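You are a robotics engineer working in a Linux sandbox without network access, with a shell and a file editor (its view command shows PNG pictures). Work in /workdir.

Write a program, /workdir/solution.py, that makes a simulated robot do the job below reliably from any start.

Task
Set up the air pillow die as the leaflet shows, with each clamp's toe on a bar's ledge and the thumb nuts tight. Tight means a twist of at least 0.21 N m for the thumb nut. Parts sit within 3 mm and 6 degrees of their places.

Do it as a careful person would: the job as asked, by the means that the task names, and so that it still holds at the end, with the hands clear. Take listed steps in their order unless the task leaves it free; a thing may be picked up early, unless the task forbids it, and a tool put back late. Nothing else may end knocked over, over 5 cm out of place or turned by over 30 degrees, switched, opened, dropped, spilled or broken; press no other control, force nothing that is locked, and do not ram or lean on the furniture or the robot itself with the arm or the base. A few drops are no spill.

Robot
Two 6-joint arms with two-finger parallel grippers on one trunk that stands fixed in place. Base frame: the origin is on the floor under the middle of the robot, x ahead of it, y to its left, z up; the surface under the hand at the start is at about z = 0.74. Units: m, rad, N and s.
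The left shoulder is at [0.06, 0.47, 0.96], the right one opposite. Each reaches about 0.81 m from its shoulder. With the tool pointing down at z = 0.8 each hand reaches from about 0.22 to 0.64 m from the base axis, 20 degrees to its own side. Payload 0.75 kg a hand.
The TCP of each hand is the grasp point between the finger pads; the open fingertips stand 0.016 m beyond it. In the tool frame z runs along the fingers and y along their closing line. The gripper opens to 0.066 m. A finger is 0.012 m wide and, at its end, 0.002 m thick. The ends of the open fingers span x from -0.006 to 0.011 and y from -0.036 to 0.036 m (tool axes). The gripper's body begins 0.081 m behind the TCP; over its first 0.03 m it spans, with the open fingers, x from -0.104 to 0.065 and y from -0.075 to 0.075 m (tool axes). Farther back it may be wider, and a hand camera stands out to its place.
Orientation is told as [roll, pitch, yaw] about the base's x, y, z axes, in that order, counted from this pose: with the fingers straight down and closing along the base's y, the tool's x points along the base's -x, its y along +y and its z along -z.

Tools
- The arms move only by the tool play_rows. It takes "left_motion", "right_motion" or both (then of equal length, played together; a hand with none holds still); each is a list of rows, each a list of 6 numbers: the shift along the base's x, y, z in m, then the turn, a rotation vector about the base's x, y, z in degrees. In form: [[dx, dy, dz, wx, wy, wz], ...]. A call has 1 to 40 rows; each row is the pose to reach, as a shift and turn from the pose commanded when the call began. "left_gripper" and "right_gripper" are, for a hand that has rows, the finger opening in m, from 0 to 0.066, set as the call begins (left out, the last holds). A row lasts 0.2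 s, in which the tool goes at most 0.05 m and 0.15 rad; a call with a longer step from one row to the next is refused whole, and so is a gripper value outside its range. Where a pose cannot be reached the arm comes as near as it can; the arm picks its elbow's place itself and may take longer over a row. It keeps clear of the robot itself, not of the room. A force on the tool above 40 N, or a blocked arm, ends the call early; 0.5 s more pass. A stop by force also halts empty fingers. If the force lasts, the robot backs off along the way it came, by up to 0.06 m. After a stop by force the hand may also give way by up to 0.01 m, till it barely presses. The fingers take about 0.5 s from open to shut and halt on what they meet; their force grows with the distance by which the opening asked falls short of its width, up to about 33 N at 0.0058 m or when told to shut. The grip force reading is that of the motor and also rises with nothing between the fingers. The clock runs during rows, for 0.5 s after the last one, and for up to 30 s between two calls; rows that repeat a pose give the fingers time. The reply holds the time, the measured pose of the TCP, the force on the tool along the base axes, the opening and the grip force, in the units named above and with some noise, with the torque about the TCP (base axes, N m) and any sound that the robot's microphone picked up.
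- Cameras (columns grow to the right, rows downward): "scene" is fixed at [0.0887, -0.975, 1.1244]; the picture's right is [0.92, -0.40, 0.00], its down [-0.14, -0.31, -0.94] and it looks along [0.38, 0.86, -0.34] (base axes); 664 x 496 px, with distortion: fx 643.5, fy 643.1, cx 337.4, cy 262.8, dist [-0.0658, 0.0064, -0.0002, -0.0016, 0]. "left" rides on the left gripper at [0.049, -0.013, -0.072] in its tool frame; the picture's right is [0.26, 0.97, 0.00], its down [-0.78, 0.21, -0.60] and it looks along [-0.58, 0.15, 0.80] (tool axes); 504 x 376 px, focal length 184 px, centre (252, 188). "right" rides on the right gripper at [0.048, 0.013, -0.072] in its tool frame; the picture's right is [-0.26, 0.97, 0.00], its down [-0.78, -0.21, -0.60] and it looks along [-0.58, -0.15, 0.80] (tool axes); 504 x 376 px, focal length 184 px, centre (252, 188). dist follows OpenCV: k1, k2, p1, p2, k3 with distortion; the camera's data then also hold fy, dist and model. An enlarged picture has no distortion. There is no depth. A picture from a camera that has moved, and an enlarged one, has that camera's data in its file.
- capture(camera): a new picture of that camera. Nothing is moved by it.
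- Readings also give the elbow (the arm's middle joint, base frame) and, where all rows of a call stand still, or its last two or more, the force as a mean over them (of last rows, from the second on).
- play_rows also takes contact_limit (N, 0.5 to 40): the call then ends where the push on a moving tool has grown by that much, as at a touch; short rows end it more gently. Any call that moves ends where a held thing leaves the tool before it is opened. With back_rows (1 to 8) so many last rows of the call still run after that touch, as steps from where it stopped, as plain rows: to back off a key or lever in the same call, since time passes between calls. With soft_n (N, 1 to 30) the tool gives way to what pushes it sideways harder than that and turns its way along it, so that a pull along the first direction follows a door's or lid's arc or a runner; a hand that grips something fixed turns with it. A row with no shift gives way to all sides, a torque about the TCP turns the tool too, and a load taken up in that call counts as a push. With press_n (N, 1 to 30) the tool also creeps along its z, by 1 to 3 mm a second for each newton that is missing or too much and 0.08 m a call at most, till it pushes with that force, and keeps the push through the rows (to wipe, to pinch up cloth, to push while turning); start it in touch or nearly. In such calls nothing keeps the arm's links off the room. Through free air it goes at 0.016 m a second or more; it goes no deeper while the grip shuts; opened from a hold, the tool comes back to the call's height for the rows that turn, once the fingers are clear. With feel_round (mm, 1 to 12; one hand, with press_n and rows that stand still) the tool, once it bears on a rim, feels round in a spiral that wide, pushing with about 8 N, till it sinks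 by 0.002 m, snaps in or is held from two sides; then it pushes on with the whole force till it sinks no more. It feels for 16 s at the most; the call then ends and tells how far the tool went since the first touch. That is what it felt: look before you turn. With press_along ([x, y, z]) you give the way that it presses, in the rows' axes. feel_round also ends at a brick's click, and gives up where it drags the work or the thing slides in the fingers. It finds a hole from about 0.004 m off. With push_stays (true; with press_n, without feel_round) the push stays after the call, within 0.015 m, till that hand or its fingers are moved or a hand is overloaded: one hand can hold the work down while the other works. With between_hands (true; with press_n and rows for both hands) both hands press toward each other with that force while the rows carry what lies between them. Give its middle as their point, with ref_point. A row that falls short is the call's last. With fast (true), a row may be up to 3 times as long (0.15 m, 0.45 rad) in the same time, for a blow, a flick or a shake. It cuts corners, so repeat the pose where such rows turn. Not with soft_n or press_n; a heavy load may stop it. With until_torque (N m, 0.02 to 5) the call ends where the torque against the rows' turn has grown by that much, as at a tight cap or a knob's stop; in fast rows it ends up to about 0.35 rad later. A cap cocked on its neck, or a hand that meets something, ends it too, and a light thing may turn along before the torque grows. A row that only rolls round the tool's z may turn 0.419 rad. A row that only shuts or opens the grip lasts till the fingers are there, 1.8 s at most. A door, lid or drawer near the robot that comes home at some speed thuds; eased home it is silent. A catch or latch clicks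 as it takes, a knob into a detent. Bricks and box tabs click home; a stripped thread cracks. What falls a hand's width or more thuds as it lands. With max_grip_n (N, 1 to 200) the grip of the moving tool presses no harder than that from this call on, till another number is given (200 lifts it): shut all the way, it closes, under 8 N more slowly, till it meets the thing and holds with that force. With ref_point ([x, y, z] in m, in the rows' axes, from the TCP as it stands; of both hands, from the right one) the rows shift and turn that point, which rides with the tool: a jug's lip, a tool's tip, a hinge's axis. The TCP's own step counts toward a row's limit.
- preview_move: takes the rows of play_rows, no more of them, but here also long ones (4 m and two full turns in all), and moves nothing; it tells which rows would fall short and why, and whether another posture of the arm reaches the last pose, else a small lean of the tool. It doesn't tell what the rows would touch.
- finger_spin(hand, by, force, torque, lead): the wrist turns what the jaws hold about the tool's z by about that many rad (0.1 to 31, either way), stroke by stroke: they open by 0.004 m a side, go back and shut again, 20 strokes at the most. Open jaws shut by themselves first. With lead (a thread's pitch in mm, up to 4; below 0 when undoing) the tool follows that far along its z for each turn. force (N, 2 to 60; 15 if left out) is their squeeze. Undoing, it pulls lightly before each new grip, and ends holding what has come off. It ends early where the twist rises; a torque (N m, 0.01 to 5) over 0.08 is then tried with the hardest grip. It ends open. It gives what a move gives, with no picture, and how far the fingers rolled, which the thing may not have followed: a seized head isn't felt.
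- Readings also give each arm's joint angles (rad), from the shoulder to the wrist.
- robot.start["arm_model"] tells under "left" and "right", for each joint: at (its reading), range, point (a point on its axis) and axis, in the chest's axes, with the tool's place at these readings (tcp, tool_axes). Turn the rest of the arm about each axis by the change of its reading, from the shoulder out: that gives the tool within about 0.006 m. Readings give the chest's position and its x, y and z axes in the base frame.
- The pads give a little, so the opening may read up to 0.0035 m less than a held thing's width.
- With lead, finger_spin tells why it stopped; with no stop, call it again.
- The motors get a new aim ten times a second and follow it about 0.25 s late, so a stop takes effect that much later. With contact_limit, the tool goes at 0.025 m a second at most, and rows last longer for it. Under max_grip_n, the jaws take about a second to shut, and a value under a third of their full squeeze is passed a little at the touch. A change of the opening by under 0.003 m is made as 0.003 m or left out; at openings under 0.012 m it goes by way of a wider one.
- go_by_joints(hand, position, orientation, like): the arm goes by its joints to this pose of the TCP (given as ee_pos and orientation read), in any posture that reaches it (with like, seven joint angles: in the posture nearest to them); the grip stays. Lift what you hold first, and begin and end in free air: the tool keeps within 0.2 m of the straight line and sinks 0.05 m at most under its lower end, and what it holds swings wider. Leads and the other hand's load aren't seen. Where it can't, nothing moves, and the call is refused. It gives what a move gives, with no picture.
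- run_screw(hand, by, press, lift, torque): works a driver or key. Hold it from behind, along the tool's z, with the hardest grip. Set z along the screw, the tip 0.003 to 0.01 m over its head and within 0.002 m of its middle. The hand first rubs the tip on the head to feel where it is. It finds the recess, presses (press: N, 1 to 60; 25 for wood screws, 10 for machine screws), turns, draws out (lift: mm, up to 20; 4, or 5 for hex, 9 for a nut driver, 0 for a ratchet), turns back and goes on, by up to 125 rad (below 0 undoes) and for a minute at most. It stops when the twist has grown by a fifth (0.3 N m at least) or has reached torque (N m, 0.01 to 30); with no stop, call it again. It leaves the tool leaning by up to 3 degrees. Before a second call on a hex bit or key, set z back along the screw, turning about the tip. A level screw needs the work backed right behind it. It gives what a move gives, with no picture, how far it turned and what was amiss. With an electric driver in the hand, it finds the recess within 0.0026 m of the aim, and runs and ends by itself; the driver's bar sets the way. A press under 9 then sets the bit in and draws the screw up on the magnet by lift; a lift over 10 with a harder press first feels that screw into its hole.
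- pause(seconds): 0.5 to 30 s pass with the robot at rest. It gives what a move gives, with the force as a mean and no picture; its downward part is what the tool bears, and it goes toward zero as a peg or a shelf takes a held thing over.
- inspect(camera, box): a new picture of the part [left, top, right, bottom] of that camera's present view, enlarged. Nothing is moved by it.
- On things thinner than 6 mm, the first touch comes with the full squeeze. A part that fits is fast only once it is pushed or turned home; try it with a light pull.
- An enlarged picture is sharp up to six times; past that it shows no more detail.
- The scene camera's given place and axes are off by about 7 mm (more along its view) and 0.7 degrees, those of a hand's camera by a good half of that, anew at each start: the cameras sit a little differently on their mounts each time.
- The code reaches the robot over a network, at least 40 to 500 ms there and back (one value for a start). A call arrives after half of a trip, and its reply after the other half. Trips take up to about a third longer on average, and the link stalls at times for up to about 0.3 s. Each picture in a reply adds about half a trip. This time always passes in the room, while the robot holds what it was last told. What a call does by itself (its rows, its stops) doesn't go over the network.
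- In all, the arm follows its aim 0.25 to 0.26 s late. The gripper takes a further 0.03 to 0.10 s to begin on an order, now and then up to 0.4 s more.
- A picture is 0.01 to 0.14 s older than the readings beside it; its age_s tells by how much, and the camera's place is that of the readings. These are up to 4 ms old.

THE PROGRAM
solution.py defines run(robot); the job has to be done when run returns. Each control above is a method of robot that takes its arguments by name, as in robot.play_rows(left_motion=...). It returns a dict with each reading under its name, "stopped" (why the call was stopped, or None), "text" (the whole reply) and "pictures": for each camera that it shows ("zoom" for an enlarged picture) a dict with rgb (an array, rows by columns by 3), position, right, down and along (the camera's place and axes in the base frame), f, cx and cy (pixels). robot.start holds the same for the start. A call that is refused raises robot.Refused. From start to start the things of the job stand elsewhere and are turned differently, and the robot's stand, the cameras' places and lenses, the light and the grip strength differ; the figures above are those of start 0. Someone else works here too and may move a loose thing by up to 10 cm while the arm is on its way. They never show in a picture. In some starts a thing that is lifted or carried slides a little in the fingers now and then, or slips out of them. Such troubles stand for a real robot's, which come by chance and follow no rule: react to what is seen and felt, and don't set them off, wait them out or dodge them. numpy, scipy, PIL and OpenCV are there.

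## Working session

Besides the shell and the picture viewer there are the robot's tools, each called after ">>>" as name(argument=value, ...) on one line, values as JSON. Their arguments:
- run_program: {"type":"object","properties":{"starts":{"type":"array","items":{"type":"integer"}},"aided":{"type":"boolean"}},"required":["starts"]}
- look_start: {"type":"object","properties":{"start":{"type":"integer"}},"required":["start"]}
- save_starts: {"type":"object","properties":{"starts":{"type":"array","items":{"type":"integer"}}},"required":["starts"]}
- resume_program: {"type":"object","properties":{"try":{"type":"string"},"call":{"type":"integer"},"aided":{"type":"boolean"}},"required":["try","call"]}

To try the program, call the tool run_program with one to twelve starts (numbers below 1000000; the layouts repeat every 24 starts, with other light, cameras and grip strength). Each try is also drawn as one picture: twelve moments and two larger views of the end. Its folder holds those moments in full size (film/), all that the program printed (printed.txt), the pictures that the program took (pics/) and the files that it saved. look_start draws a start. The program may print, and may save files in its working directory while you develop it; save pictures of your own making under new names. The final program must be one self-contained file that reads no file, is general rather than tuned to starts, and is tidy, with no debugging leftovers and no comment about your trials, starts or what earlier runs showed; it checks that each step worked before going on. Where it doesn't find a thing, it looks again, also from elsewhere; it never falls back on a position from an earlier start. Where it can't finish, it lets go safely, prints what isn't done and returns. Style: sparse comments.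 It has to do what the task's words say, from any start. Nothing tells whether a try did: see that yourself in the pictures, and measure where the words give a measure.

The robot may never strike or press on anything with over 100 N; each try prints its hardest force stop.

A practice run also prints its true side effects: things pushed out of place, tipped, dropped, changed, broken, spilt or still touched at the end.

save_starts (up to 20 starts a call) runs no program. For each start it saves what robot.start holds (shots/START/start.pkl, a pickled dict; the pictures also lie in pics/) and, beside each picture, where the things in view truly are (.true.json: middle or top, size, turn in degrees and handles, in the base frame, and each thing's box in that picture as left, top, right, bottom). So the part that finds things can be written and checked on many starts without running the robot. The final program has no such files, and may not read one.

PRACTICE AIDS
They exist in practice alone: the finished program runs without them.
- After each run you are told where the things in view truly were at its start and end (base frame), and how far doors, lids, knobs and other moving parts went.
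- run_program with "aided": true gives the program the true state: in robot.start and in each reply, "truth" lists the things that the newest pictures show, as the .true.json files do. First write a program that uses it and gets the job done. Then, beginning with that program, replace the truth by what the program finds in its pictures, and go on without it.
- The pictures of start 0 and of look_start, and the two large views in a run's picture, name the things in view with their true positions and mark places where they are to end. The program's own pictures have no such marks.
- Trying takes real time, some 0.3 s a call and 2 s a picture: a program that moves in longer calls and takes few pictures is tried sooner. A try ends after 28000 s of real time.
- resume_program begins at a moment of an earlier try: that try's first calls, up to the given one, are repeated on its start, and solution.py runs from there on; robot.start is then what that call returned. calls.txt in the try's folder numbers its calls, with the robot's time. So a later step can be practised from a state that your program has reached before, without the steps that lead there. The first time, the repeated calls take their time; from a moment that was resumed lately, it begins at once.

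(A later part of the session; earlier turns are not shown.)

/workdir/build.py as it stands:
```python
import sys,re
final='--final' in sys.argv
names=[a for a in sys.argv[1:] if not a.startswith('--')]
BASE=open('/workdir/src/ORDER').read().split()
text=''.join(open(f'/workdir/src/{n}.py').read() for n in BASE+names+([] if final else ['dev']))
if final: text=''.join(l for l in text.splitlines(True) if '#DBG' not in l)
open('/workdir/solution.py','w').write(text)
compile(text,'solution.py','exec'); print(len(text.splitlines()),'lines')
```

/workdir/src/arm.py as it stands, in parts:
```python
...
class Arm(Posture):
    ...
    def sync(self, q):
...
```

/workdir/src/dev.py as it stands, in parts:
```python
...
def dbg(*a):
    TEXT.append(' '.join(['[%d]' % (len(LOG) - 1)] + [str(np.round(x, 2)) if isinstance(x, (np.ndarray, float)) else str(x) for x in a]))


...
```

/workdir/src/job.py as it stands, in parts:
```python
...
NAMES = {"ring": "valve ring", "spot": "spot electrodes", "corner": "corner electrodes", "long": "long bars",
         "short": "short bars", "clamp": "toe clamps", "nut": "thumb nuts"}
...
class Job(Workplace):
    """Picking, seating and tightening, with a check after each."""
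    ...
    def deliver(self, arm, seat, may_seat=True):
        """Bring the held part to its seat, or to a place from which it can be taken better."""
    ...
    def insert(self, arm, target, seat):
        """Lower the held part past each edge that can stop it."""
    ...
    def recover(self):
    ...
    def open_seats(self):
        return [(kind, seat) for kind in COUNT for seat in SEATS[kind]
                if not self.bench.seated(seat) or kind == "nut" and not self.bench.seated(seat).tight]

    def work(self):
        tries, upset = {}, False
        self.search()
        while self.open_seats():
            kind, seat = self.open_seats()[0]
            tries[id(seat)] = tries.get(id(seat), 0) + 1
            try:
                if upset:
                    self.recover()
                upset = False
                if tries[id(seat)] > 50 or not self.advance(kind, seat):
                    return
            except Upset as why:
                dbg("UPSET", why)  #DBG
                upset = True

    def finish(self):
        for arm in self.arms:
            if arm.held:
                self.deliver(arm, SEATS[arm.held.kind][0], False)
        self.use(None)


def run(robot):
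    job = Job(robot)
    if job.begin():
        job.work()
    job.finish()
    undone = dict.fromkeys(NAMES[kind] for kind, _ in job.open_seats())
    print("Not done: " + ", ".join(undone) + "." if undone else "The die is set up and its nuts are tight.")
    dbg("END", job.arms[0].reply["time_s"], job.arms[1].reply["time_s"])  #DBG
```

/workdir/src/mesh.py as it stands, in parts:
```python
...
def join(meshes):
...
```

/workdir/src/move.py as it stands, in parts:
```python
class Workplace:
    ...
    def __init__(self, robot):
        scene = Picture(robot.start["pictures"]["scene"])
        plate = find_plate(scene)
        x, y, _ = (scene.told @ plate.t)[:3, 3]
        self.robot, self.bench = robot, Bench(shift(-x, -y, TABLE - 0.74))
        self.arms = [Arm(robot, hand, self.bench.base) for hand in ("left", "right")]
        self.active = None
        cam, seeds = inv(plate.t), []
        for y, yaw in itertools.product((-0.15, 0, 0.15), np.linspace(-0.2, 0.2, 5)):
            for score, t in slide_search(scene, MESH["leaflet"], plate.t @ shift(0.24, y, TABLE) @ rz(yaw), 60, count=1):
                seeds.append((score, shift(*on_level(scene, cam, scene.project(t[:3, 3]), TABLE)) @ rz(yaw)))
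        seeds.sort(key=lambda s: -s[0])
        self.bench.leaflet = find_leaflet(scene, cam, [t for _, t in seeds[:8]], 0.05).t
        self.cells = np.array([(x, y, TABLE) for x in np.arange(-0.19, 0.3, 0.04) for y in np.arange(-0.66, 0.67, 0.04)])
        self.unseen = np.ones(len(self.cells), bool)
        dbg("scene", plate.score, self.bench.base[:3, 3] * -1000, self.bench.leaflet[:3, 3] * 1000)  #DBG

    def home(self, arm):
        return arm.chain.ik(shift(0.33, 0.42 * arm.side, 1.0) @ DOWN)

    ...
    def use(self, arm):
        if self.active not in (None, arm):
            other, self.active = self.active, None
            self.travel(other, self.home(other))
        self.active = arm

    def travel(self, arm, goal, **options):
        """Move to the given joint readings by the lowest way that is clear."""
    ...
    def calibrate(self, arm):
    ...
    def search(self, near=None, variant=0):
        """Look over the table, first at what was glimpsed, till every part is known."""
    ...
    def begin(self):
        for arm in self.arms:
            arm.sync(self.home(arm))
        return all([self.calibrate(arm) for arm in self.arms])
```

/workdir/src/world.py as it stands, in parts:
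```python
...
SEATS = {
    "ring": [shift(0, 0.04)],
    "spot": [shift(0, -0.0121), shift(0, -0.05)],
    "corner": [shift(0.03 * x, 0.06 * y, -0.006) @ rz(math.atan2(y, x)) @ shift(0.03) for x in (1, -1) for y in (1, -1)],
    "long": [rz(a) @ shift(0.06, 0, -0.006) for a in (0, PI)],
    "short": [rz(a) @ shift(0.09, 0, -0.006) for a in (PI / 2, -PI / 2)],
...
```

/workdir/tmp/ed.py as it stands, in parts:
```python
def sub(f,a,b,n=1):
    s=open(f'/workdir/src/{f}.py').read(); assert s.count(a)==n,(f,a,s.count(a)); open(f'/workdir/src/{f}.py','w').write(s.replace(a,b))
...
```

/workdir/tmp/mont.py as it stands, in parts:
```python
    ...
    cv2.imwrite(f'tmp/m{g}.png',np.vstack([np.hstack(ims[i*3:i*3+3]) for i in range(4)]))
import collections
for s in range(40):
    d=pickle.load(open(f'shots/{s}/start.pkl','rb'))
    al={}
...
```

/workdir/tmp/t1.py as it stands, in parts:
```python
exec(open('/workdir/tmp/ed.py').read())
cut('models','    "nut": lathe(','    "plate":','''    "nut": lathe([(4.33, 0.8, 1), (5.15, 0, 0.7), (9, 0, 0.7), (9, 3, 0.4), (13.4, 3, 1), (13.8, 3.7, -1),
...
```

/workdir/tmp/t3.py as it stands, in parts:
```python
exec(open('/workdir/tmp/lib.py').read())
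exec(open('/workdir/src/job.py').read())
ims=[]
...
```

```bash
cd /workdir; cat tmp/ed.py; cat > tmp/p1.py <<'EOF'
import sys; sys.path.insert(0,'/workdir/tmp')
from ed import *
sub('move','''            other, self.active = self.active, None
            self.travel(other, self.home(other))
''','''            self.travel(self.active, self.home(self.active))
''')
sub('move','''        self.active = None
''','''        self.active, self.upset = None, False
''')
sub('move','''        for arm in self.arms:
            arm.sync(self.home(arm))
        return all([self.calibrate(arm) for arm in self.arms])
''','''        for arm in self.arms:
            if arm.lost:
                arm.sync(self.home(arm))
        ready = all([self.calibrate(arm) for arm in self.arms])
        if ready:
            self.search()
        return ready
''')
t=open('/workdir/src/job.py').read()
i=t.index('    def work(self):')
t=t[:i]+'''    def attempt(self, step, *args):
        """Tells whether a step came off, or None if it was upset."""
        try:
            if self.upset:
                self.recover()
            self.upset = False
            return step(*args)
        except Upset as why:
            dbg("UPSET", why)  #DBG
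            self.upset = True

    def work(self):
        tries = collections.Counter()
        while self.open_seats():
            kind, seat = self.open_seats()[0]
            tries[id(seat)] += 1
            if tries[id(seat)] > 50 or self.attempt(self.advance, kind, seat) is False:
                break

    def finish(self):
        if self.active and self.active.held:
            self.deliver(self.active, SEATS[self.active.held.kind][0], False)
        if not any(arm.held for arm in self.arms):
            self.use(None)
        return self.active is None


def run(robot):
    job = Job(robot)
    if any(job.attempt(job.begin) for _ in range(3)):
        job.work()
    clear = any(job.attempt(job.finish) for _ in range(10))
    undone = [*dict.fromkeys(NAMES[kind] for kind, _ in job.open_seats())] + ["clearing the hands"] * (not clear)
    print("Not done: " + ", ".join(undone) + "." if undone else "The die is set up and its nuts are tight.")
    dbg("END", job.arms[0].reply["time_s"], job.arms[1].reply["time_s"])  #DBG
'''
open('/workdir/src/job.py','w').write(t)
EOF
python tmp/p1.py; head -20 src/kin.py
```

```text
def sub(f,a,b,n=1):
    s=open(f'/workdir/src/{f}.py').read(); assert s.count(a)==n,(f,a,s.count(a)); open(f'/workdir/src/{f}.py','w').write(s.replace(a,b))
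def cut(f,a,b,new):
    s=open(f'/workdir/src/{f}.py').read(); assert s.count(a)==1,(a,s.count(a)); i=s.index(a); j=s.index(b,i+1) if b else len(s)
    open(f'/workdir/src/{f}.py','w').write(s[:i]+new+s[j:])
"""Sets up the air pillow die. Lengths are in metres; the world frame is the middle of the plate's top."""
import contextlib
import functools
import itertools
import math

import cv2
import numpy as np
from scipy.spatial.transform import Rotation

PI = math.pi
DOWN = np.diag([-1.0, 1.0, -1.0, 1.0])


def norm(v):
    return np.linalg.norm(v, axis=-1)


def shift(x=0.0, y=0.0, z=0.0):
    t = np.tile(np.eye(4), np.broadcast(x, y, z).shape + (1, 1))
```

```bash
cd /workdir; python - <<'EOF'
import sys; sys.path.insert(0,'/workdir/tmp')
from ed import *
sub('kin','import contextlib\n','import collections\nimport contextlib\n')
sub('e11','''    job.begin()
    job.search()
''','''    job.begin()
''')
EOF
python build.py job; cat tmp/ev.sh; cat tmp/epi.py; cat tmp/zz.py; cat tmp/snap.py
```

```text
2221 lines
#!/bin/bash
# ev.sh RUN FROM TO : events between calls
awk -v a=$2 -v b=$3 '{c=substr($1,2)+0; if (c>=a && c<=b) print}' /workdir/runs/$1/dbg.txt | sed 's/np.float64//; s/stopped in row/row/; s/the force on the tool passed its limit at 40 N.*/40N/; s/; the commanded pose.*//; s/  */ /g' | cut -c1-${4:-170}
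import sys,re
run=sys.argv[1]; T=open(f'/workdir/runs/{run}/dbg.txt').read().split('\n'); eps=[[]]
for l in T:
    eps[-1].append(l)
    if 'RESULT' in l: eps.append([])
for i in map(int,sys.argv[2:]):
    print('=====',run,i); last=None;n=0; out=[]
    for l in eps[i]:
        l=re.sub(r'\s+',' ',l.replace('np.float64','')); l=re.sub(r'(\d\.\d\d)\d+',r'\1',l); l=re.sub(r'(\d\d+)\.\d*',r'\1',l)
        w=l.split()
        if len(w)<2 or w[1] in('settle','cal','leaflet','params','fingers','along','haul','scene'): continue
        if w[1]=='identify' and w[2]=='None': l=w[0]+'idNone'
        if w[1]=='search': l=w[0]+'search'+l[l.index('[',3):l.index(']',8)+1]
        if w[1]=='seen': l=' '.join(w[:5])
        if w[1] in('inhand','placed'): l=' '.join(w[:4])
        if w[1]=='down': l=' '.join(w[:4])+' z'+l.split('[')[2].split()[2]
        out.append(l[:130])
    s=' '.join(('\n' if re.search('MOVE|CHAOS|RESULT|UPSET',o) else '')+o for o in out)
    print(s[s.find('CHAOS')-8:][:int(__import__('os').environ.get('N',2500))])
exec(open('/workdir/tmp/lib.py').read())
ims=[]; D={}
for a in sys.argv[1:]:
    if '_' in a: L,N=D.setdefault(a,None) or load(a); r=a.split('start')[1]; continue
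    raw=a.endswith('r'); c=int(a.rstrip('r'))
    items=[(MESH[n['kind']],n['t']) for n in N if n['call']==c and n['tag']=='fit'][-1:]
    ims.append(draw(Picture(shot(L,c)),[] if raw else items,1,f'{r}:{c}'))
sheet(ims,'tmp/a.png',cols=4 if len(ims)<13 else 6,w=504 if len(ims)<13 else 336)
"""snap.py RUN CALL -> src/state.py : the program's state just after that call."""
import sys,io,pickle,zlib,base64,contextlib
sys.path.insert(0,'/workdir/tmp')
from fake import *
run,call=sys.argv[1],int(sys.argv[2])
made=[]
def hook(m):
    init=m.Workplace.__init__
    def wrapped(self,*a,**k): made.append(self); init(self,*a,**k)
    m.Workplace.__init__=wrapped
    if hasattr(m,'restore'):
        r0=m.restore
        def r1(robot): made.append(r0(robot)); return made[-1]
        m.restore=r1
with contextlib.redirect_stdout(io.StringIO()): m=replay(run,upto=call,hook=hook)
sys.modules['sol']=m
w=made[0]
for a in w.arms:
    if hasattr(a,'frame'):
        for k in('rgb','tone','maps'): a.frame.__dict__.pop(k,None)
class P(pickle.Pickler):
    def persistent_id(self,o):
        if type(o).__name__=='Logged': return 'robot'
        if type(o).__name__=='Mesh':
            return next(k for k,v in m.MESH.items() if v is o)
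b=io.BytesIO(); P(b).dump(w)
open('/workdir/src/state.py','w').write('''

def restore(robot):
    import pickle, zlib, base64, io
    class U(pickle.Unpickler):
        def persistent_load(self, i): return robot if i == 'robot' else MESH[i]
        def find_class(self, mod, name): return globals()[name] if mod == 'sol' else super().find_class(mod, name)
    w = U(io.BytesIO(zlib.decompress(base64.b85decode(%r)))).load()
    return w
''' % base64.b85encode(zlib.compress(b.getvalue())).decode())
print('state at',call,[(p.kind,p.seat is not None) for p in w.bench.parts], w.active and w.active.hand)
```

>>> run_program(starts=[105,113,122,109,118,116,102,111,100,101,108,107])

```text
start 105: the program ran to its end; ended at 2187 s after 1311 calls; force stops 1, the hardest at 53 N; side effects: none; picture: runs/027_start105/film.png
truly, at the start (base frame, m): corner electrode middle [0.596, 0.466, 0.756], turned -177.0 degrees; corner electrode middle [0.734, 0.515, 0.756], turned 47.0 degrees; corner electrode middle [0.789, 0.366, 0.756], turned -14.0 degrees; corner electrode middle [0.625, 0.356, 0.756], turned 38.0 degrees; long bar electrode middle [0.716, 0.214, 0.756], turned -30.0 degrees; toe clamp middle [0.56, -0.408, 0.745], turned -32.0 degrees; short bar electrode middle [0.403, 0.427, 0.756], turned 170.0 degrees; toe clamp middle [0.475, -0.179, 0.745], turned -176.0 degrees; long bar electrode middle [0.5, 0.318, 0.756], turned 81.0 degrees; toe clamp middle [0.558, -0.132, 0.745], turned -17.0 degrees; short bar electrode middle [0.428, 0.34, 0.756], turned 172.0 degrees; toe clamp middle [0.486, -0.269, 0.745], turned -111.0 degrees; valve ring electrode middle [0.746, -0.314, 0.753], turned 143.0 degrees; spot electrode middle [0.383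, -0.392, 0.753], turned 132.0 degrees; spot electrode middle [0.421, -0.137, 0.753], turned 168.0 degrees; thumb nut middle [0.385, -0.275, 0.747], turned 27.0 degrees
truly, at the end (base frame, m): corner electrode middle [0.621, -0.032, 0.766], turned -91.0 degrees; corner electrode middle [0.518, 0.131, 0.766], turned 90.0 degrees; corner electrode middle [0.518, -0.031, 0.766], turned 180.0 degrees; corner electrode middle [0.621, 0.131, 0.766], turned 0.0 degrees; long bar electrode middle [0.508, 0.049, 0.766], turned 90.0 degrees; toe clamp middle [0.662, 0.051, 0.773], turned -92.0 degrees; short bar electrode middle [0.569, -0.043, 0.766], turned -180.0 degrees; toe clamp middle [0.661, 0.051, 0.763], turned -94.0 degrees; long bar electrode middle [0.633, 0.051, 0.766], turned -90.0 degrees; toe clamp middle [0.558, -0.132, 0.745], turned -17.0 degrees; short bar electrode middle [0.571, 0.142, 0.766], turned 0.0 degrees; toe clamp middle [0.519, -0.07, 0.761], turned -125.0 degrees; valve ring electrode middle [0.57, 0.09, 0.769], turned -84.0 degrees; spot electrode middle [0.57, 0.0, 0.769], turned 65.0 degrees; spot electrode middle [0.57, 0.037, 0.769], turned -144.0 degrees; thumb nut middle [0.385, -0.275, 0.747], turned 27.0 degrees
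Not done: toe clamps, thumb nuts.
calls 1312 real 1873 cpu 126

start 113: the program ran to its end; ended at 2736 s after 1647 calls; force stops 0; side effects: none; picture: runs/027_start113/film.png
truly, at the start (base frame, m): corner electrode middle [0.594, 0.331, 0.756], turned -65.0 degrees; corner electrode middle [0.553, 0.414, 0.756], turned 111.0 degrees; corner electrode middle [0.685, 0.259, 0.756], turned 166.0 degrees; corner electrode middle [0.737, 0.341, 0.756], turned 94.0 degrees; long bar electrode middle [0.44, 0.262, 0.756], turned -45.0 degrees; toe clamp middle [0.395, -0.055, 0.745], turned -18.0 degrees; short bar electrode middle [0.42, 0.138, 0.756], turned 31.0 degrees; toe clamp middle [0.547, -0.438, 0.745], turned -40.0 degrees; long bar electrode middle [0.575, 0.209, 0.756], turned -10.0 degrees; toe clamp middle [0.469, -0.339, 0.745], turned -101.0 degrees; short bar electrode middle [0.501, 0.144, 0.756], turned -59.0 degrees; toe clamp middle [0.615, -0.509, 0.745], turned 86.0 degrees; valve ring electrode middle [0.4, -0.436, 0.753], turned 115.0 degrees; spot electrode middle [0.567, -0.254, 0.753], turned -66.0 degrees; spot electrode middle [0.402, -0.225, 0.753], turned 137.0 degrees; thumb nut middle [0.741, -0.461, 0.747], turned 145.0 degrees
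truly, at the end (base frame, m): corner electrode middle [0.617, -0.135, 0.766], turned -100.0 degrees; corner electrode middle [0.621, 0.032, 0.766], turned 0.0 degrees; corner electrode middle [0.52, 0.032, 0.766], turned 87.0 degrees; corner electrode middle [0.513, -0.124, 0.766], turned 164.0 degrees; long bar electrode middle [0.633, -0.05, 0.766], turned -90.0 degrees; toe clamp middle [0.395, -0.055, 0.745], turned -18.0 degrees; short bar electrode middle [0.418, 0.137, 0.756], turned 31.0 degrees; toe clamp middle [0.547, -0.438, 0.745], turned -40.0 degrees; long bar electrode middle [0.399, -0.322, 0.756], turned 110.0 degrees; toe clamp middle [0.469, -0.339, 0.745], turned -101.0 degrees; short bar electrode middle [0.501, 0.144, 0.756], turned -59.0 degrees; toe clamp middle [0.615, -0.509, 0.745], turned 86.0 degrees; valve ring electrode middle [0.57, -0.01, 0.769], turned 70.0 degrees; spot electrode middle [0.57, -0.062, 0.769], turned -84.0 degrees; spot electrode middle [0.57, -0.1, 0.769], turned 83.0 degrees; thumb nut middle [0.741, -0.461, 0.747], turned 145.0 degrees
Not done: long bars, short bars, toe clamps, thumb nuts.
calls 1648 real 2434 cpu 328

start 122: the program ran to its end; ended at 5009 s after 2305 calls; force stops 1, the hardest at 40 N; side effects: none; picture: runs/027_start122/film.png
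truly, at the start (base frame, m): corner electrode middle [0.351, 0.131, 0.756], turned 166.0 degrees; corner electrode middle [0.671, 0.248, 0.756], turned -144.0 degrees; corner electrode middle [0.606, 0.327, 0.756], turned 35.0 degrees; corner electrode middle [0.684, 0.369, 0.756], turned -63.0 degrees; long bar electrode middle [0.452, 0.412, 0.756], turned -91.0 degrees; toe clamp middle [0.337, -0.046, 0.745], turned 79.0 degrees; short bar electrode middle [0.545, 0.283, 0.756], turned 85.0 degrees; toe clamp middle [0.689, -0.298, 0.745], turned 90.0 degrees; long bar electrode middle [0.395, 0.213, 0.756], turned -163.0 degrees; toe clamp middle [0.415, -0.341, 0.745], turned -79.0 degrees; short bar electrode middle [0.345, 0.026, 0.756], turned -115.0 degrees; toe clamp middle [0.552, -0.454, 0.745], turned 78.0 degrees; valve ring electrode middle [0.383, -0.21, 0.753], turned -32.0 degrees; spot electrode middle [0.371, -0.129, 0.753], turned -179.0 degrees; spot electrode middle [0.576, -0.222, 0.753], turned -125.0 degrees; thumb nut middle [0.676, -0.393, 0.747], turned -101.0 degrees
truly, at the end (base frame, m): corner electrode middle [0.469, 0.081, 0.766], turned 90.0 degrees; corner electrode middle [0.469, -0.082, 0.766], turned -179.0 degrees; long bar electrode middle [0.574, 0.0, 0.765], turned -90.0 degrees; short bar electrode middle [0.521, -0.093, 0.766], turned 180.0 degrees; toe clamp middle [0.689, -0.298, 0.745], turned 90.0 degrees; long bar electrode middle [0.457, -0.001, 0.766], turned 90.0 degrees; short bar electrode middle [0.521, 0.092, 0.766], turned 0.0 degrees; toe clamp middle [0.347, -0.241, 0.745], turned 50.0 degrees; valve ring electrode middle [0.52, 0.04, 0.769], turned -104.0 degrees; spot electrode middle [0.52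, -0.05, 0.769], turned 142.0 degrees; spot electrode middle [0.52, -0.012, 0.769], turned -122.0 degrees; thumb nut middle [0.676, -0.393, 0.747], turned -101.0 degrees; thumb nut middle [0.76, -0.492, 0.747], turned -171.0 degrees; thumb nut middle [0.417, -0.442, 0.747], turned -43.0 degrees; thumb nut middle [0.64, -0.223, 0.747], turned -144.0 degrees
~~~~~~^^^^^
  File "solution.py", line 1235, in use
    self.travel(self.active, self.home(self.active))
    ~~~~~~~~~~~^^^^^^^^^^^^^^^^^^^^^^^^^^^^^^^^^^^^^
  File "solution.py", line 1258, in travel
    arm.follow([q for a, b in zip(stops, stops[1:]) for q in arm.arc(a, b)], **options)
    ~~~~~~~~~~^^^^^^^^^^^^^^^^^^^^^^^^^^^^^^^^^^^^^^^^^^^^^^^^^^^^^^^^^^^^^^^^^^^^^^^^^
  File "solution.py", line 659, in follow
    self.send(aims + [aims[-1], q - sag], **options)
    ~~~~~~~~~^^^^^^^^^^^^^^^^^^^^^^^^^^^^^^^^^^^^^^^
  File "solution.py", line 630, in send
    self.note(self.robot.play_rows(**{self.hand + "_motion": rows.tolist()}, **options))
              ~~~~~~~~~~~~~~~~~~~~^^^^^^^^^^^^^^^^^^^^^^^^^^^^^^^^^^^^^^^^^^^^^^^^^^^^^
  File "solution.py", line 2187, in call
    if r.get('time_s', 0) > CAP: raise TimeoutError
                                 ^^^^^^^^^^^^^^^^^^
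TimeoutError

calls 2306 real 4074 cpu 708

start 109: the program ran to its end; ended at 2074 s after 1297 calls; force stops 0; side effects: none; picture: runs/027_start109/film.png
truly, at the start (base frame, m): corner electrode middle [0.644, 0.427, 0.756], turned 53.0 degrees; corner electrode middle [0.689, 0.213, 0.756], turned 116.0 degrees; corner electrode middle [0.461, 0.45, 0.756], turned -146.0 degrees; corner electrode middle [0.662, 0.349, 0.756], turned -139.0 degrees; long bar electrode middle [0.381, 0.338, 0.756], turned 111.0 degrees; toe clamp middle [0.344, -0.178, 0.745], turned 21.0 degrees; short bar electrode middle [0.576, 0.35, 0.756], turned -143.0 degrees; toe clamp middle [0.5, -0.381, 0.745], turned -23.0 degrees; long bar electrode middle [0.484, 0.269, 0.756], turned -89.0 degrees; toe clamp middle [0.398, -0.364, 0.745], turned 85.0 degrees; short bar electrode middle [0.363, 0.182, 0.756], turned -105.0 degrees; toe clamp middle [0.674, -0.226, 0.745], turned 134.0 degrees; valve ring electrode middle [0.489, -0.223, 0.753], turned -180.0 degrees; spot electrode middle [0.352, -0.119, 0.753], turned 104.0 degrees; spot electrode middle [0.713, -0.34, 0.753], turned 5.0 degrees; thumb nut middle [0.665, -0.314, 0.747], turned -63.0 degrees
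truly, at the end (base frame, m): corner electrode middle [0.572, 0.081, 0.766], turned 0.0 degrees; corner electrode middle [0.469, -0.082, 0.766], turned -180.0 degrees; corner electrode middle [0.572, -0.081, 0.766], turned -90.0 degrees; corner electrode middle [0.468, 0.081, 0.766], turned 92.0 degrees; long bar electrode middle [0.458, -0.001, 0.766], turned 90.0 degrees; toe clamp middle [0.613, -0.002, 0.763], turned -77.0 degrees; short bar electrode middle [0.519, 0.093, 0.766], turned 0.0 degrees; toe clamp middle [0.613, -0.004, 0.773], turned -74.0 degrees; long bar electrode middle [0.582, 0.001, 0.766], turned -90.0 degrees; toe clamp middle [0.348, 0.176, 0.745], turned -50.0 degrees; short bar electrode middle [0.521, -0.093, 0.766], turned 180.0 degrees; toe clamp middle [0.347, 0.256, 0.745], turned -30.0 degrees; valve ring electrode middle [0.52, 0.04, 0.769], turned -102.0 degrees; spot electrode middle [0.52, -0.012, 0.769], turned -118.0 degrees; spot electrode middle [0.519, -0.05, 0.769], turned 22.0 degrees; thumb nut middle [0.665, -0.314, 0.747], turned -63.0 degrees
Not done: toe clamps, thumb nuts.
calls 1298 real 1885 cpu 141

start 118: the program ran to its end; ended at 5002 s after 2650 calls; force stops 1, the hardest at 40 N; side effects: none; picture: runs/027_start118/film.png
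truly, at the start (base frame, m): corner electrode middle [0.606, 0.363, 0.756], turned -77.0 degrees; corner electrode middle [0.647, 0.204, 0.756], turned 14.0 degrees; corner electrode middle [0.504, 0.143, 0.756], turned -41.0 degrees; corner electrode middle [0.504, 0.325, 0.756], turned -41.0 degrees; long bar electrode middle [0.684, 0.357, 0.756], turned 88.0 degrees; toe clamp middle [0.345, -0.089, 0.745], turned -35.0 degrees; short bar electrode middle [0.5, 0.219, 0.756], turned -32.0 degrees; toe clamp middle [0.386, -0.428, 0.745], turned -43.0 degrees; long bar electrode middle [0.395, 0.278, 0.756], turned -12.0 degrees; toe clamp middle [0.34, -0.319, 0.745], turned -22.0 degrees; short bar electrode middle [0.502, 0.428, 0.756], turned -174.0 degrees; toe clamp middle [0.405, -0.277, 0.745], turned 173.0 degrees; valve ring electrode middle [0.47, -0.309, 0.753], turned -38.0 degrees; spot electrode middle [0.634, -0.436, 0.753], turned 145.0 degrees; spot electrode middle [0.459, -0.227, 0.753], turned 126.0 degrees; thumb nut middle [0.619, -0.247, 0.747], turned 21.0 degrees
truly, at the end (base frame, m): corner electrode middle [0.572, -0.131, 0.766], turned -89.0 degrees; corner electrode middle [0.468, 0.03, 0.766], turned 92.0 degrees; corner electrode middle [0.468, -0.131, 0.766], turned 179.0 degrees; corner electrode middle [0.571, 0.031, 0.766], turned 0.0 degrees; long bar electrode middle [0.583, -0.05, 0.766], turned -90.0 degrees; short bar electrode middle [0.522, -0.143, 0.766], turned -180.0 degrees; toe clamp middle [0.52, -0.173, 0.761], turned 180.0 degrees; long bar electrode middle [0.456, -0.05, 0.766], turned 90.0 degrees; toe clamp middle [0.428, -0.05, 0.761], turned 90.0 degrees; short bar electrode middle [0.521, 0.042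, 0.766], turned 0.0 degrees; toe clamp middle [0.612, -0.051, 0.761], turned -89.0 degrees; valve ring electrode middle [0.52, -0.011, 0.769], turned -73.0 degrees; spot electrode middle [0.52, -0.1, 0.769], turned -180.0 degrees; spot electrode middle [0.52, -0.062, 0.769], turned 96.0 degrees; thumb nut middle [0.52, 0.082, 0.773], turned -1.0 degrees; thumb nut middle [0.418, -0.05, 0.773], turned -89.0 degrees
arm.q).max(1))], opening=0.066)
    ~~~~~~~~~~~^^^^^^^^^^^^^^^^^^^^^^^^^^^^^^^^^^^^^^^^^^^^^^^^^^^^^^^^^^^^^^^^^^^^^^^^^^^^^^^^^^^^^^^^^^^^^^^^^^^^^^^^^^^^^^
  File "solution.py", line 1258, in travel
    arm.follow([q for a, b in zip(stops, stops[1:]) for q in arm.arc(a, b)], **options)
    ~~~~~~~~~~^^^^^^^^^^^^^^^^^^^^^^^^^^^^^^^^^^^^^^^^^^^^^^^^^^^^^^^^^^^^^^^^^^^^^^^^^
  File "solution.py", line 659, in follow
    self.send(aims + [aims[-1], q - sag], **options)
    ~~~~~~~~~^^^^^^^^^^^^^^^^^^^^^^^^^^^^^^^^^^^^^^^
  File "solution.py", line 630, in send
    self.note(self.robot.play_rows(**{self.hand + "_motion": rows.tolist()}, **options))
              ~~~~~~~~~~~~~~~~~~~~^^^^^^^^^^^^^^^^^^^^^^^^^^^^^^^^^^^^^^^^^^^^^^^^^^^^^
  File "solution.py", line 2187, in call
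    if r.get('time_s', 0) > CAP: raise TimeoutError
                                 ^^^^^^^^^^^^^^^^^^
TimeoutError

calls 2651 real 3866 cpu 281

start 116: the program ran to its end; ended at 1150 s after 838 calls; force stops 1, the hardest at 53 N; side effects: none; picture: runs/027_start116/film.png
truly, at the start (base frame, m): corner electrode middle [0.594, 0.243, 0.756], turned -81.0 degrees; corner electrode middle [0.443, 0.173, 0.756], turned -162.0 degrees; corner electrode middle [0.416, 0.422, 0.756], turned -109.0 degrees; corner electrode middle [0.619, 0.443, 0.756], turned -171.0 degrees; long bar electrode middle [0.445, 0.294, 0.756], turned -114.0 degrees; toe clamp middle [0.658, -0.276, 0.745], turned -44.0 degrees; short bar electrode middle [0.681, 0.164, 0.756], turned 67.0 degrees; toe clamp middle [0.561, -0.264, 0.745], turned -166.0 degrees; long bar electrode middle [0.377, 0.269, 0.756], turned 92.0 degrees; toe clamp middle [0.646, -0.205, 0.745], turned -153.0 degrees; short bar electrode middle [0.553, 0.312, 0.756], turned 57.0 degrees; toe clamp middle [0.551, -0.471, 0.745], turned -82.0 degrees; valve ring electrode middle [0.501, -0.216, 0.753], turned 153.0 degrees; spot electrode middle [0.34, -0.209, 0.753], turned 92.0 degrees; spot electrode middle [0.353, -0.076, 0.753], turned -169.0 degrees; thumb nut middle [0.6, -0.352, 0.747], turned 54.0 degrees
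truly, at the end (base frame, m): corner electrode middle [0.469, -0.082, 0.766], turned 180.0 degrees; corner electrode middle [0.571, -0.082, 0.766], turned -90.0 degrees; corner electrode middle [0.572, 0.081, 0.766], turned 0.0 degrees; corner electrode middle [0.469, 0.081, 0.766], turned 90.0 degrees; long bar electrode middle [0.582, 0.001, 0.766], turned -90.0 degrees; toe clamp middle [0.613, -0.001, 0.763], turned -84.0 degrees; short bar electrode middle [0.521, -0.093, 0.766], turned -180.0 degrees; toe clamp middle [0.561, -0.264, 0.745], turned -166.0 degrees; long bar electrode middle [0.458, -0.001, 0.766], turned 90.0 degrees; toe clamp middle [0.646, -0.205, 0.745], turned -153.0 degrees; short bar electrode middle [0.521, 0.092, 0.766], turned 0.0 degrees; toe clamp middle [0.613, -0.001, 0.773], turned -86.0 degrees; valve ring electrode middle [0.52, 0.04, 0.769], turned -135.0 degrees; spot electrode middle [0.52, -0.05, 0.769], turned 152.0 degrees; spot electrode middle [0.52, -0.012, 0.769], turned -138.0 degrees; thumb nut middle [0.6, -0.352, 0.747], turned 54.0 degrees
Not done: toe clamps, thumb nuts.
calls 839 real 1015 cpu 76

start 102: the program ran to its end; ended at 2242 s after 1372 calls; force stops 0; side effects: none; picture: runs/027_start102/film.png
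truly, at the start (base frame, m): corner electrode middle [0.619, 0.373, 0.756], turned -113.0 degrees; corner electrode middle [0.726, 0.487, 0.756], turned 151.0 degrees; corner electrode middle [0.712, 0.392, 0.756], turned -46.0 degrees; corner electrode middle [0.451, 0.343, 0.756], turned 18.0 degrees; long bar electrode middle [0.408, 0.52, 0.756], turned -16.0 degrees; toe clamp middle [0.363, -0.29, 0.745], turned 85.0 degrees; short bar electrode middle [0.535, 0.51, 0.756], turned 54.0 degrees; toe clamp middle [0.457, -0.132, 0.745], turned 63.0 degrees; long bar electrode middle [0.377, 0.442, 0.756], turned 171.0 degrees; toe clamp middle [0.479, -0.287, 0.745], turned 34.0 degrees; short bar electrode middle [0.685, 0.287, 0.756], turned -27.0 degrees; toe clamp middle [0.537, -0.172, 0.745], turned 129.0 degrees; valve ring electrode middle [0.591, -0.279, 0.753], turned 29.0 degrees; spot electrode middle [0.421, -0.188, 0.753], turned 70.0 degrees; spot electrode middle [0.372, -0.065, 0.753], turned 143.0 degrees; thumb nut middle [0.34, -0.237, 0.747], turned 96.0 degrees
truly, at the end (base frame, m): corner electrode middle [0.571, 0.018, 0.766], turned -90.0 degrees; corner electrode middle [0.468, 0.019, 0.766], turned 180.0 degrees; corner electrode middle [0.468, 0.181, 0.766], turned 91.0 degrees; corner electrode middle [0.572, 0.181, 0.766], turned 0.0 degrees; long bar electrode middle [0.457, 0.1, 0.766], turned 90.0 degrees; toe clamp middle [0.612, 0.1, 0.761], turned -89.0 degrees; short bar electrode middle [0.521, 0.192, 0.766], turned 0.0 degrees; toe clamp middle [0.428, 0.1, 0.761], turned 89.0 degrees; long bar electrode middle [0.583, 0.101, 0.766], turned -90.0 degrees; toe clamp middle [0.521, 0.221, 0.761], turned 0.0 degrees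; short bar electrode middle [0.521, 0.007, 0.766], turned -180.0 degrees; toe clamp middle [0.52, -0.022, 0.761], turned -180.0 degrees; valve ring electrode middle [0.52, 0.14, 0.769], turned 98.0 degrees; spot electrode middle [0.52, 0.05, 0.769], turned 10.0 degrees; spot electrode middle [0.52, 0.088, 0.769], turned 142.0 degrees; thumb nut middle [0.622, 0.1, 0.773], turned 122.0 degrees
The die is set up and its nuts are tight.
calls 1373 real 2020 cpu 183

start 111: the program ran to its end; ended at 2457 s after 1376 calls; force stops 1, the hardest at 40 N; side effects: none; picture: runs/027_start111/film.png
truly, at the start (base frame, m): corner electrode middle [0.699, 0.293, 0.756], turned 90.0 degrees; corner electrode middle [0.399, 0.206, 0.756], turned 173.0 degrees; corner electrode middle [0.623, 0.127, 0.756], turned -162.0 degrees; corner electrode middle [0.482, 0.462, 0.756], turned -160.0 degrees; long bar electrode middle [0.376, 0.313, 0.756], turned 89.0 degrees; toe clamp middle [0.634, -0.085, 0.745], turned -79.0 degrees; short bar electrode middle [0.295, 0.064, 0.756], turned 131.0 degrees; toe clamp middle [0.28, -0.269, 0.745], turned -179.0 degrees; long bar electrode middle [0.541, 0.302, 0.756], turned 127.0 degrees; toe clamp middle [0.281, -0.022, 0.745], turned -26.0 degrees; short bar electrode middle [0.621, 0.402, 0.756], turned -135.0 degrees; toe clamp middle [0.563, -0.311, 0.745], turned 33.0 degrees; valve ring electrode middle [0.395, -0.405, 0.753], turned -53.0 degrees; spot electrode middle [0.324, -0.187, 0.753], turned -71.0 degrees; spot electrode middle [0.617, -0.204, 0.753], turned -47.0 degrees; thumb nut middle [0.631, -0.26, 0.747], turned -5.0 degrees
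truly, at the end (base frame, m): corner electrode middle [0.418, -0.081, 0.766], turned 180.0 degrees; corner electrode middle [0.522, -0.081, 0.766], turned -90.0 degrees; corner electrode middle [0.418, 0.081, 0.766], turned 91.0 degrees; corner electrode middle [0.521, 0.082, 0.766], turned 2.0 degrees; long bar electrode middle [0.533, 0.001, 0.766], turned -90.0 degrees; toe clamp middle [0.47, -0.122, 0.761], turned 178.0 degrees; short bar electrode middle [0.47, 0.092, 0.766], turned 0.0 degrees; toe clamp middle [0.561, 0.0, 0.761], turned -90.0 degrees; long bar electrode middle [0.408, 0.0, 0.766], turned 90.0 degrees; toe clamp middle [0.47, 0.122, 0.761], turned 1.0 degrees; short bar electrode middle [0.47, -0.093, 0.766], turned 180.0 degrees; toe clamp middle [0.378, 0.0, 0.761], turned 90.0 degrees; valve ring electrode middle [0.47, 0.039, 0.769], turned -117.0 degrees; spot electrode middle [0.47, -0.012, 0.769], turned -138.0 degrees; spot electrode middle [0.469, -0.05, 0.769], turned -24.0 degrees; thumb nut middle [0.47, -0.132, 0.773], turned 2.0 degrees
The die is set up and its nuts are tight.
calls 1377 real 2143 cpu 182

start 100: the program ran to its end; ended at 2153 s after 1331 calls; force stops 0; side effects: none; picture: runs/027_start100/film.png
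truly, at the start (base frame, m): corner electrode middle [0.454, 0.237, 0.756], turned -90.0 degrees; corner electrode middle [0.61, 0.018, 0.756], turned -4.0 degrees; corner electrode middle [0.673, 0.158, 0.756], turned 118.0 degrees; corner electrode middle [0.392, 0.253, 0.756], turned 98.0 degrees; long bar electrode middle [0.254, 0.096, 0.756], turned -82.0 degrees; toe clamp middle [0.479, -0.312, 0.745], turned -110.0 degrees; short bar electrode middle [0.34, 0.158, 0.756], turned -63.0 degrees; toe clamp middle [0.423, -0.537, 0.745], turned -20.0 degrees; long bar electrode middle [0.536, 0.174, 0.756], turned -92.0 degrees; toe clamp middle [0.288, -0.312, 0.745], turned -111.0 degrees; short bar electrode middle [0.407, 0.137, 0.756], turned -139.0 degrees; toe clamp middle [0.266, -0.47, 0.745], turned 118.0 degrees; valve ring electrode middle [0.597, -0.209, 0.753], turned -21.0 degrees; spot electrode middle [0.25, -0.075, 0.753], turned 106.0 degrees; spot electrode middle [0.42, -0.435, 0.753], turned -53.0 degrees; thumb nut middle [0.551, -0.287, 0.747], turned -77.0 degrees
truly, at the end (base frame, m): corner electrode middle [0.472, -0.181, 0.766], turned -88.0 degrees; corner electrode middle [0.369, -0.019, 0.766], turned 90.0 degrees; corner electrode middle [0.369, -0.181, 0.766], turned 180.0 degrees; corner electrode middle [0.472, -0.019, 0.766], turned -1.0 degrees; long bar electrode middle [0.484, -0.1, 0.766], turned -90.0 degrees; toe clamp middle [0.512, -0.1, 0.761], turned -90.0 degrees; short bar electrode middle [0.421, -0.192, 0.766], turned 180.0 degrees; toe clamp middle [0.42, 0.022, 0.761], turned 0.0 degrees; long bar electrode middle [0.357, -0.1, 0.766], turned 90.0 degrees; toe clamp middle [0.42, -0.221, 0.761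], turned 179.0 degrees; short bar electrode middle [0.421, -0.008, 0.766], turned 0.0 degrees; toe clamp middle [0.328, -0.101, 0.761], turned 90.0 degrees; valve ring electrode middle [0.42, -0.06, 0.769], turned 9.0 degrees; spot electrode middle [0.42, -0.15, 0.769], turned 106.0 degrees; spot electrode middle [0.42, -0.112, 0.769], turned -10.0 degrees; thumb nut middle [0.42, 0.032, 0.773], turned -144.0 degrees
The die is set up and its nuts are tight.
calls 1332 real 2027 cpu 193

start 101: the program ran to its end; ended at 3253 s after 1659 calls; force stops 3, the hardest at 46 N; side effects: none; picture: runs/027_start101/film.png
truly, at the start (base frame, m): corner electrode middle [0.52, 0.468, 0.756], turned 87.0 degrees; corner electrode middle [0.69, 0.098, 0.756], turned -96.0 degrees; corner electrode middle [0.617, 0.266, 0.756], turned -100.0 degrees; corner electrode middle [0.703, 0.2, 0.756], turned 108.0 degrees; long bar electrode middle [0.366, 0.238, 0.756], turned 94.0 degrees; toe clamp middle [0.74, -0.362, 0.745], turned -18.0 degrees; short bar electrode middle [0.588, 0.341, 0.756], turned -97.0 degrees; toe clamp middle [0.593, -0.334, 0.745], turned -14.0 degrees; long bar electrode middle [0.707, 0.378, 0.756], turned -96.0 degrees; toe clamp middle [0.372, 0.009, 0.745], turned 162.0 degrees; short bar electrode middle [0.349, 0.075, 0.756], turned -28.0 degrees; toe clamp middle [0.425, -0.157, 0.745], turned -157.0 degrees; valve ring electrode middle [0.368, -0.368, 0.753], turned 135.0 degrees; spot electrode middle [0.362, -0.14, 0.753], turned -9.0 degrees; spot electrode middle [0.368, -0.094, 0.753], turned -81.0 degrees; thumb nut middle [0.664, -0.135, 0.747], turned -118.0 degrees
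truly, at the end (base frame, m): corner electrode middle [0.571, 0.132, 0.766], turned 1.0 degrees; corner electrode middle [0.468, -0.031, 0.766], turned 179.0 degrees; corner electrode middle [0.571, -0.032, 0.766], turned -91.0 degrees; corner electrode middle [0.469, 0.131, 0.766], turned 90.0 degrees; long bar electrode middle [0.583, 0.052, 0.766], turned -90.0 degrees; toe clamp middle [0.52, -0.072, 0.761], turned 180.0 degrees; short bar electrode middle [0.52, -0.044, 0.766], turned 180.0 degrees; toe clamp middle [0.428, 0.05, 0.761], turned 89.0 degrees; long bar electrode middle [0.458, 0.051, 0.766], turned 90.0 degrees; toe clamp middle [0.52, 0.171, 0.761], turned 0.0 degrees; short bar electrode middle [0.52, 0.142, 0.766], turned 0.0 degrees; toe clamp middle [0.612, 0.051, 0.761], turned -92.0 degrees; valve ring electrode middle [0.519, 0.09, 0.769], turned -161.0 degrees; spot electrode middle [0.52, 0.038, 0.769], turned 63.0 degrees; spot electrode middle [0.52, -0.001, 0.769], turned -180.0 degrees; thumb nut middle [0.52, -0.082, 0.773], turned 173.0 degrees
The die is set up and its nuts are tight.
calls 1660 real 2752 cpu 208

start 108: the program ran to its end; ended at 2359 s after 1545 calls; force stops 0; side effects: none; picture: runs/027_start108/film.png
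truly, at the start (base frame, m): corner electrode middle [0.586, 0.365, 0.756], turned 62.0 degrees; corner electrode middle [0.513, 0.325, 0.756], turned -71.0 degrees; corner electrode middle [0.689, 0.13, 0.756], turned -128.0 degrees; corner electrode middle [0.538, 0.233, 0.756], turned -122.0 degrees; long bar electrode middle [0.385, 0.181, 0.756], turned -107.0 degrees; toe clamp middle [0.581, -0.3, 0.745], turned 169.0 degrees; short bar electrode middle [0.538, 0.17, 0.756], turned 2.0 degrees; toe clamp middle [0.339, -0.127, 0.745], turned 30.0 degrees; long bar electrode middle [0.454, 0.222, 0.756], turned 97.0 degrees; toe clamp middle [0.587, -0.44, 0.745], turned -154.0 degrees; short bar electrode middle [0.339, 0.017, 0.756], turned 75.0 degrees; toe clamp middle [0.706, -0.163, 0.745], turned -113.0 degrees; valve ring electrode middle [0.47, -0.464, 0.753], turned 38.0 degrees; spot electrode middle [0.418, -0.406, 0.753], turned -108.0 degrees; spot electrode middle [0.438, -0.339, 0.753], turned 28.0 degrees; thumb nut middle [0.508, -0.547, 0.747], turned -113.0 degrees
truly, at the end (base frame, m): corner electrode middle [0.572, 0.03, 0.766], turned -3.0 degrees; corner electrode middle [0.571, -0.131, 0.766], turned -90.0 degrees; corner electrode middle [0.469, -0.131, 0.766], turned -180.0 degrees; corner electrode middle [0.469, 0.031, 0.766], turned 90.0 degrees; long bar electrode middle [0.583, -0.051, 0.766], turned -90.0 degrees; toe clamp middle [0.428, -0.051, 0.761], turned 90.0 degrees; short bar electrode middle [0.52, 0.043, 0.766], turned 0.0 degrees; toe clamp middle [0.611, -0.049, 0.761], turned -90.0 degrees; long bar electrode middle [0.457, -0.05, 0.766], turned 90.0 degrees; toe clamp middle [0.52, 0.072, 0.761],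 turned 0.0 degrees; short bar electrode middle [0.521, -0.143, 0.766], turned -180.0 degrees; toe clamp middle [0.52, -0.172, 0.761], turned 180.0 degrees; valve ring electrode middle [0.52, -0.011, 0.769], turned 15.0 degrees; spot electrode middle [0.52, -0.1, 0.769], turned -132.0 degrees; spot electrode middle [0.52, -0.063, 0.769], turned -5.0 degrees; thumb nut middle [0.52, 0.082, 0.773], turned -91.0 degrees
The die is set up and its nuts are tight.
calls 1546 real 2187 cpu 172

start 107: the program ran to its end; ended at 5008 s after 3047 calls; force stops 0; side effects: pillow nut on the floor; picture: runs/027_start107/film.png
truly, at the start (base frame, m): corner electrode middle [0.616, 0.342, 0.756], turned 3.0 degrees; corner electrode middle [0.498, 0.36, 0.756], turned 8.0 degrees; corner electrode middle [0.478, 0.445, 0.756], turned -82.0 degrees; corner electrode middle [0.603, 0.495, 0.756], turned 60.0 degrees; long bar electrode middle [0.256, 0.204, 0.756], turned 60.0 degrees; toe clamp middle [0.384, -0.393, 0.745], turned -44.0 degrees; short bar electrode middle [0.319, 0.465, 0.756], turned 164.0 degrees; toe clamp middle [0.532, -0.124, 0.745], turned -67.0 degrees; long bar electrode middle [0.365, 0.357, 0.756], turned 134.0 degrees; toe clamp middle [0.272, -0.169, 0.745], turned -159.0 degrees; short bar electrode middle [0.612, 0.08, 0.756], turned -87.0 degrees; toe clamp middle [0.32, -0.281, 0.745], turned 71.0 degrees; valve ring electrode middle [0.268, -0.094, 0.753], turned -83.0 degrees; spot electrode middle [0.484, -0.424, 0.753], turned -101.0 degrees; spot electrode middle [0.574, -0.213, 0.753], turned 162.0 degrees; thumb nut middle [0.262, 0.0, 0.747], turned 1.0 degrees
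truly, at the end (base frame, m): corner electrode middle [0.471, 0.181, 0.766], turned 0.0 degrees; corner electrode middle [0.369, 0.181, 0.766], turned 90.0 degrees; corner electrode middle [0.368, 0.019, 0.766], turned 180.0 degrees; long bar electrode middle [0.358, 0.1, 0.766], turned 90.0 degrees; toe clamp middle [0.329, 0.1, 0.761], turned 90.0 degrees; short bar electrode middle [0.421, 0.193, 0.766], turned 0.0 degrees; toe clamp middle [0.421, -0.021, 0.761], turned -180.0 degrees; long bar electrode middle [0.483, 0.1, 0.766], turned -90.0 degrees; toe clamp middle [0.513, 0.099, 0.761], turned -90.0 degrees; short bar electrode middle [0.421, 0.006, 0.766], turned -180.0 degrees; toe clamp middle [0.421, 0.221, 0.761], turned 3.0 degrees; valve ring electrode middle [0.42, 0.14, 0.769], turned -56.0 degrees; thumb nut middle [0.522, 0.1, 0.773], turned 59.0 degrees; thumb nut middle [0.71, -0.24, 0.747], turned -24.0 degrees; thumb nut middle [0.534, -0.262, 0.747], turned 15.0 degrees; leaflet middle [0.77, 0.094, 0.873], turned -95.0 degrees
ght) @ rz(begin) @ tool), True), opening=0.066)
    ~~~~~~~~~~~^^^^^^^^^^^^^^^^^^^^^^^^^^^^^^^^^^^^^^^^^^^^^^^^^^^^^^^^^^^^^^^^^^^^^^^^^^^^^^^^^^^^^^^^^^^^^^
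  File "solution.py", line 1258, in travel
    arm.follow([q for a, b in zip(stops, stops[1:]) for q in arm.arc(a, b)], **options)
    ~~~~~~~~~~^^^^^^^^^^^^^^^^^^^^^^^^^^^^^^^^^^^^^^^^^^^^^^^^^^^^^^^^^^^^^^^^^^^^^^^^^
  File "solution.py", line 659, in follow
    self.send(aims + [aims[-1], q - sag], **options)
    ~~~~~~~~~^^^^^^^^^^^^^^^^^^^^^^^^^^^^^^^^^^^^^^^
  File "solution.py", line 630, in send
    self.note(self.robot.play_rows(**{self.hand + "_motion": rows.tolist()}, **options))
              ~~~~~~~~~~~~~~~~~~~~^^^^^^^^^^^^^^^^^^^^^^^^^^^^^^^^^^^^^^^^^^^^^^^^^^^^^
  File "solution.py", line 2187, in call
    if r.get('time_s', 0) > CAP: raise TimeoutError
                                 ^^^^^^^^^^^^^^^^^^
TimeoutError

calls 3048 real 4844 cpu 475
```

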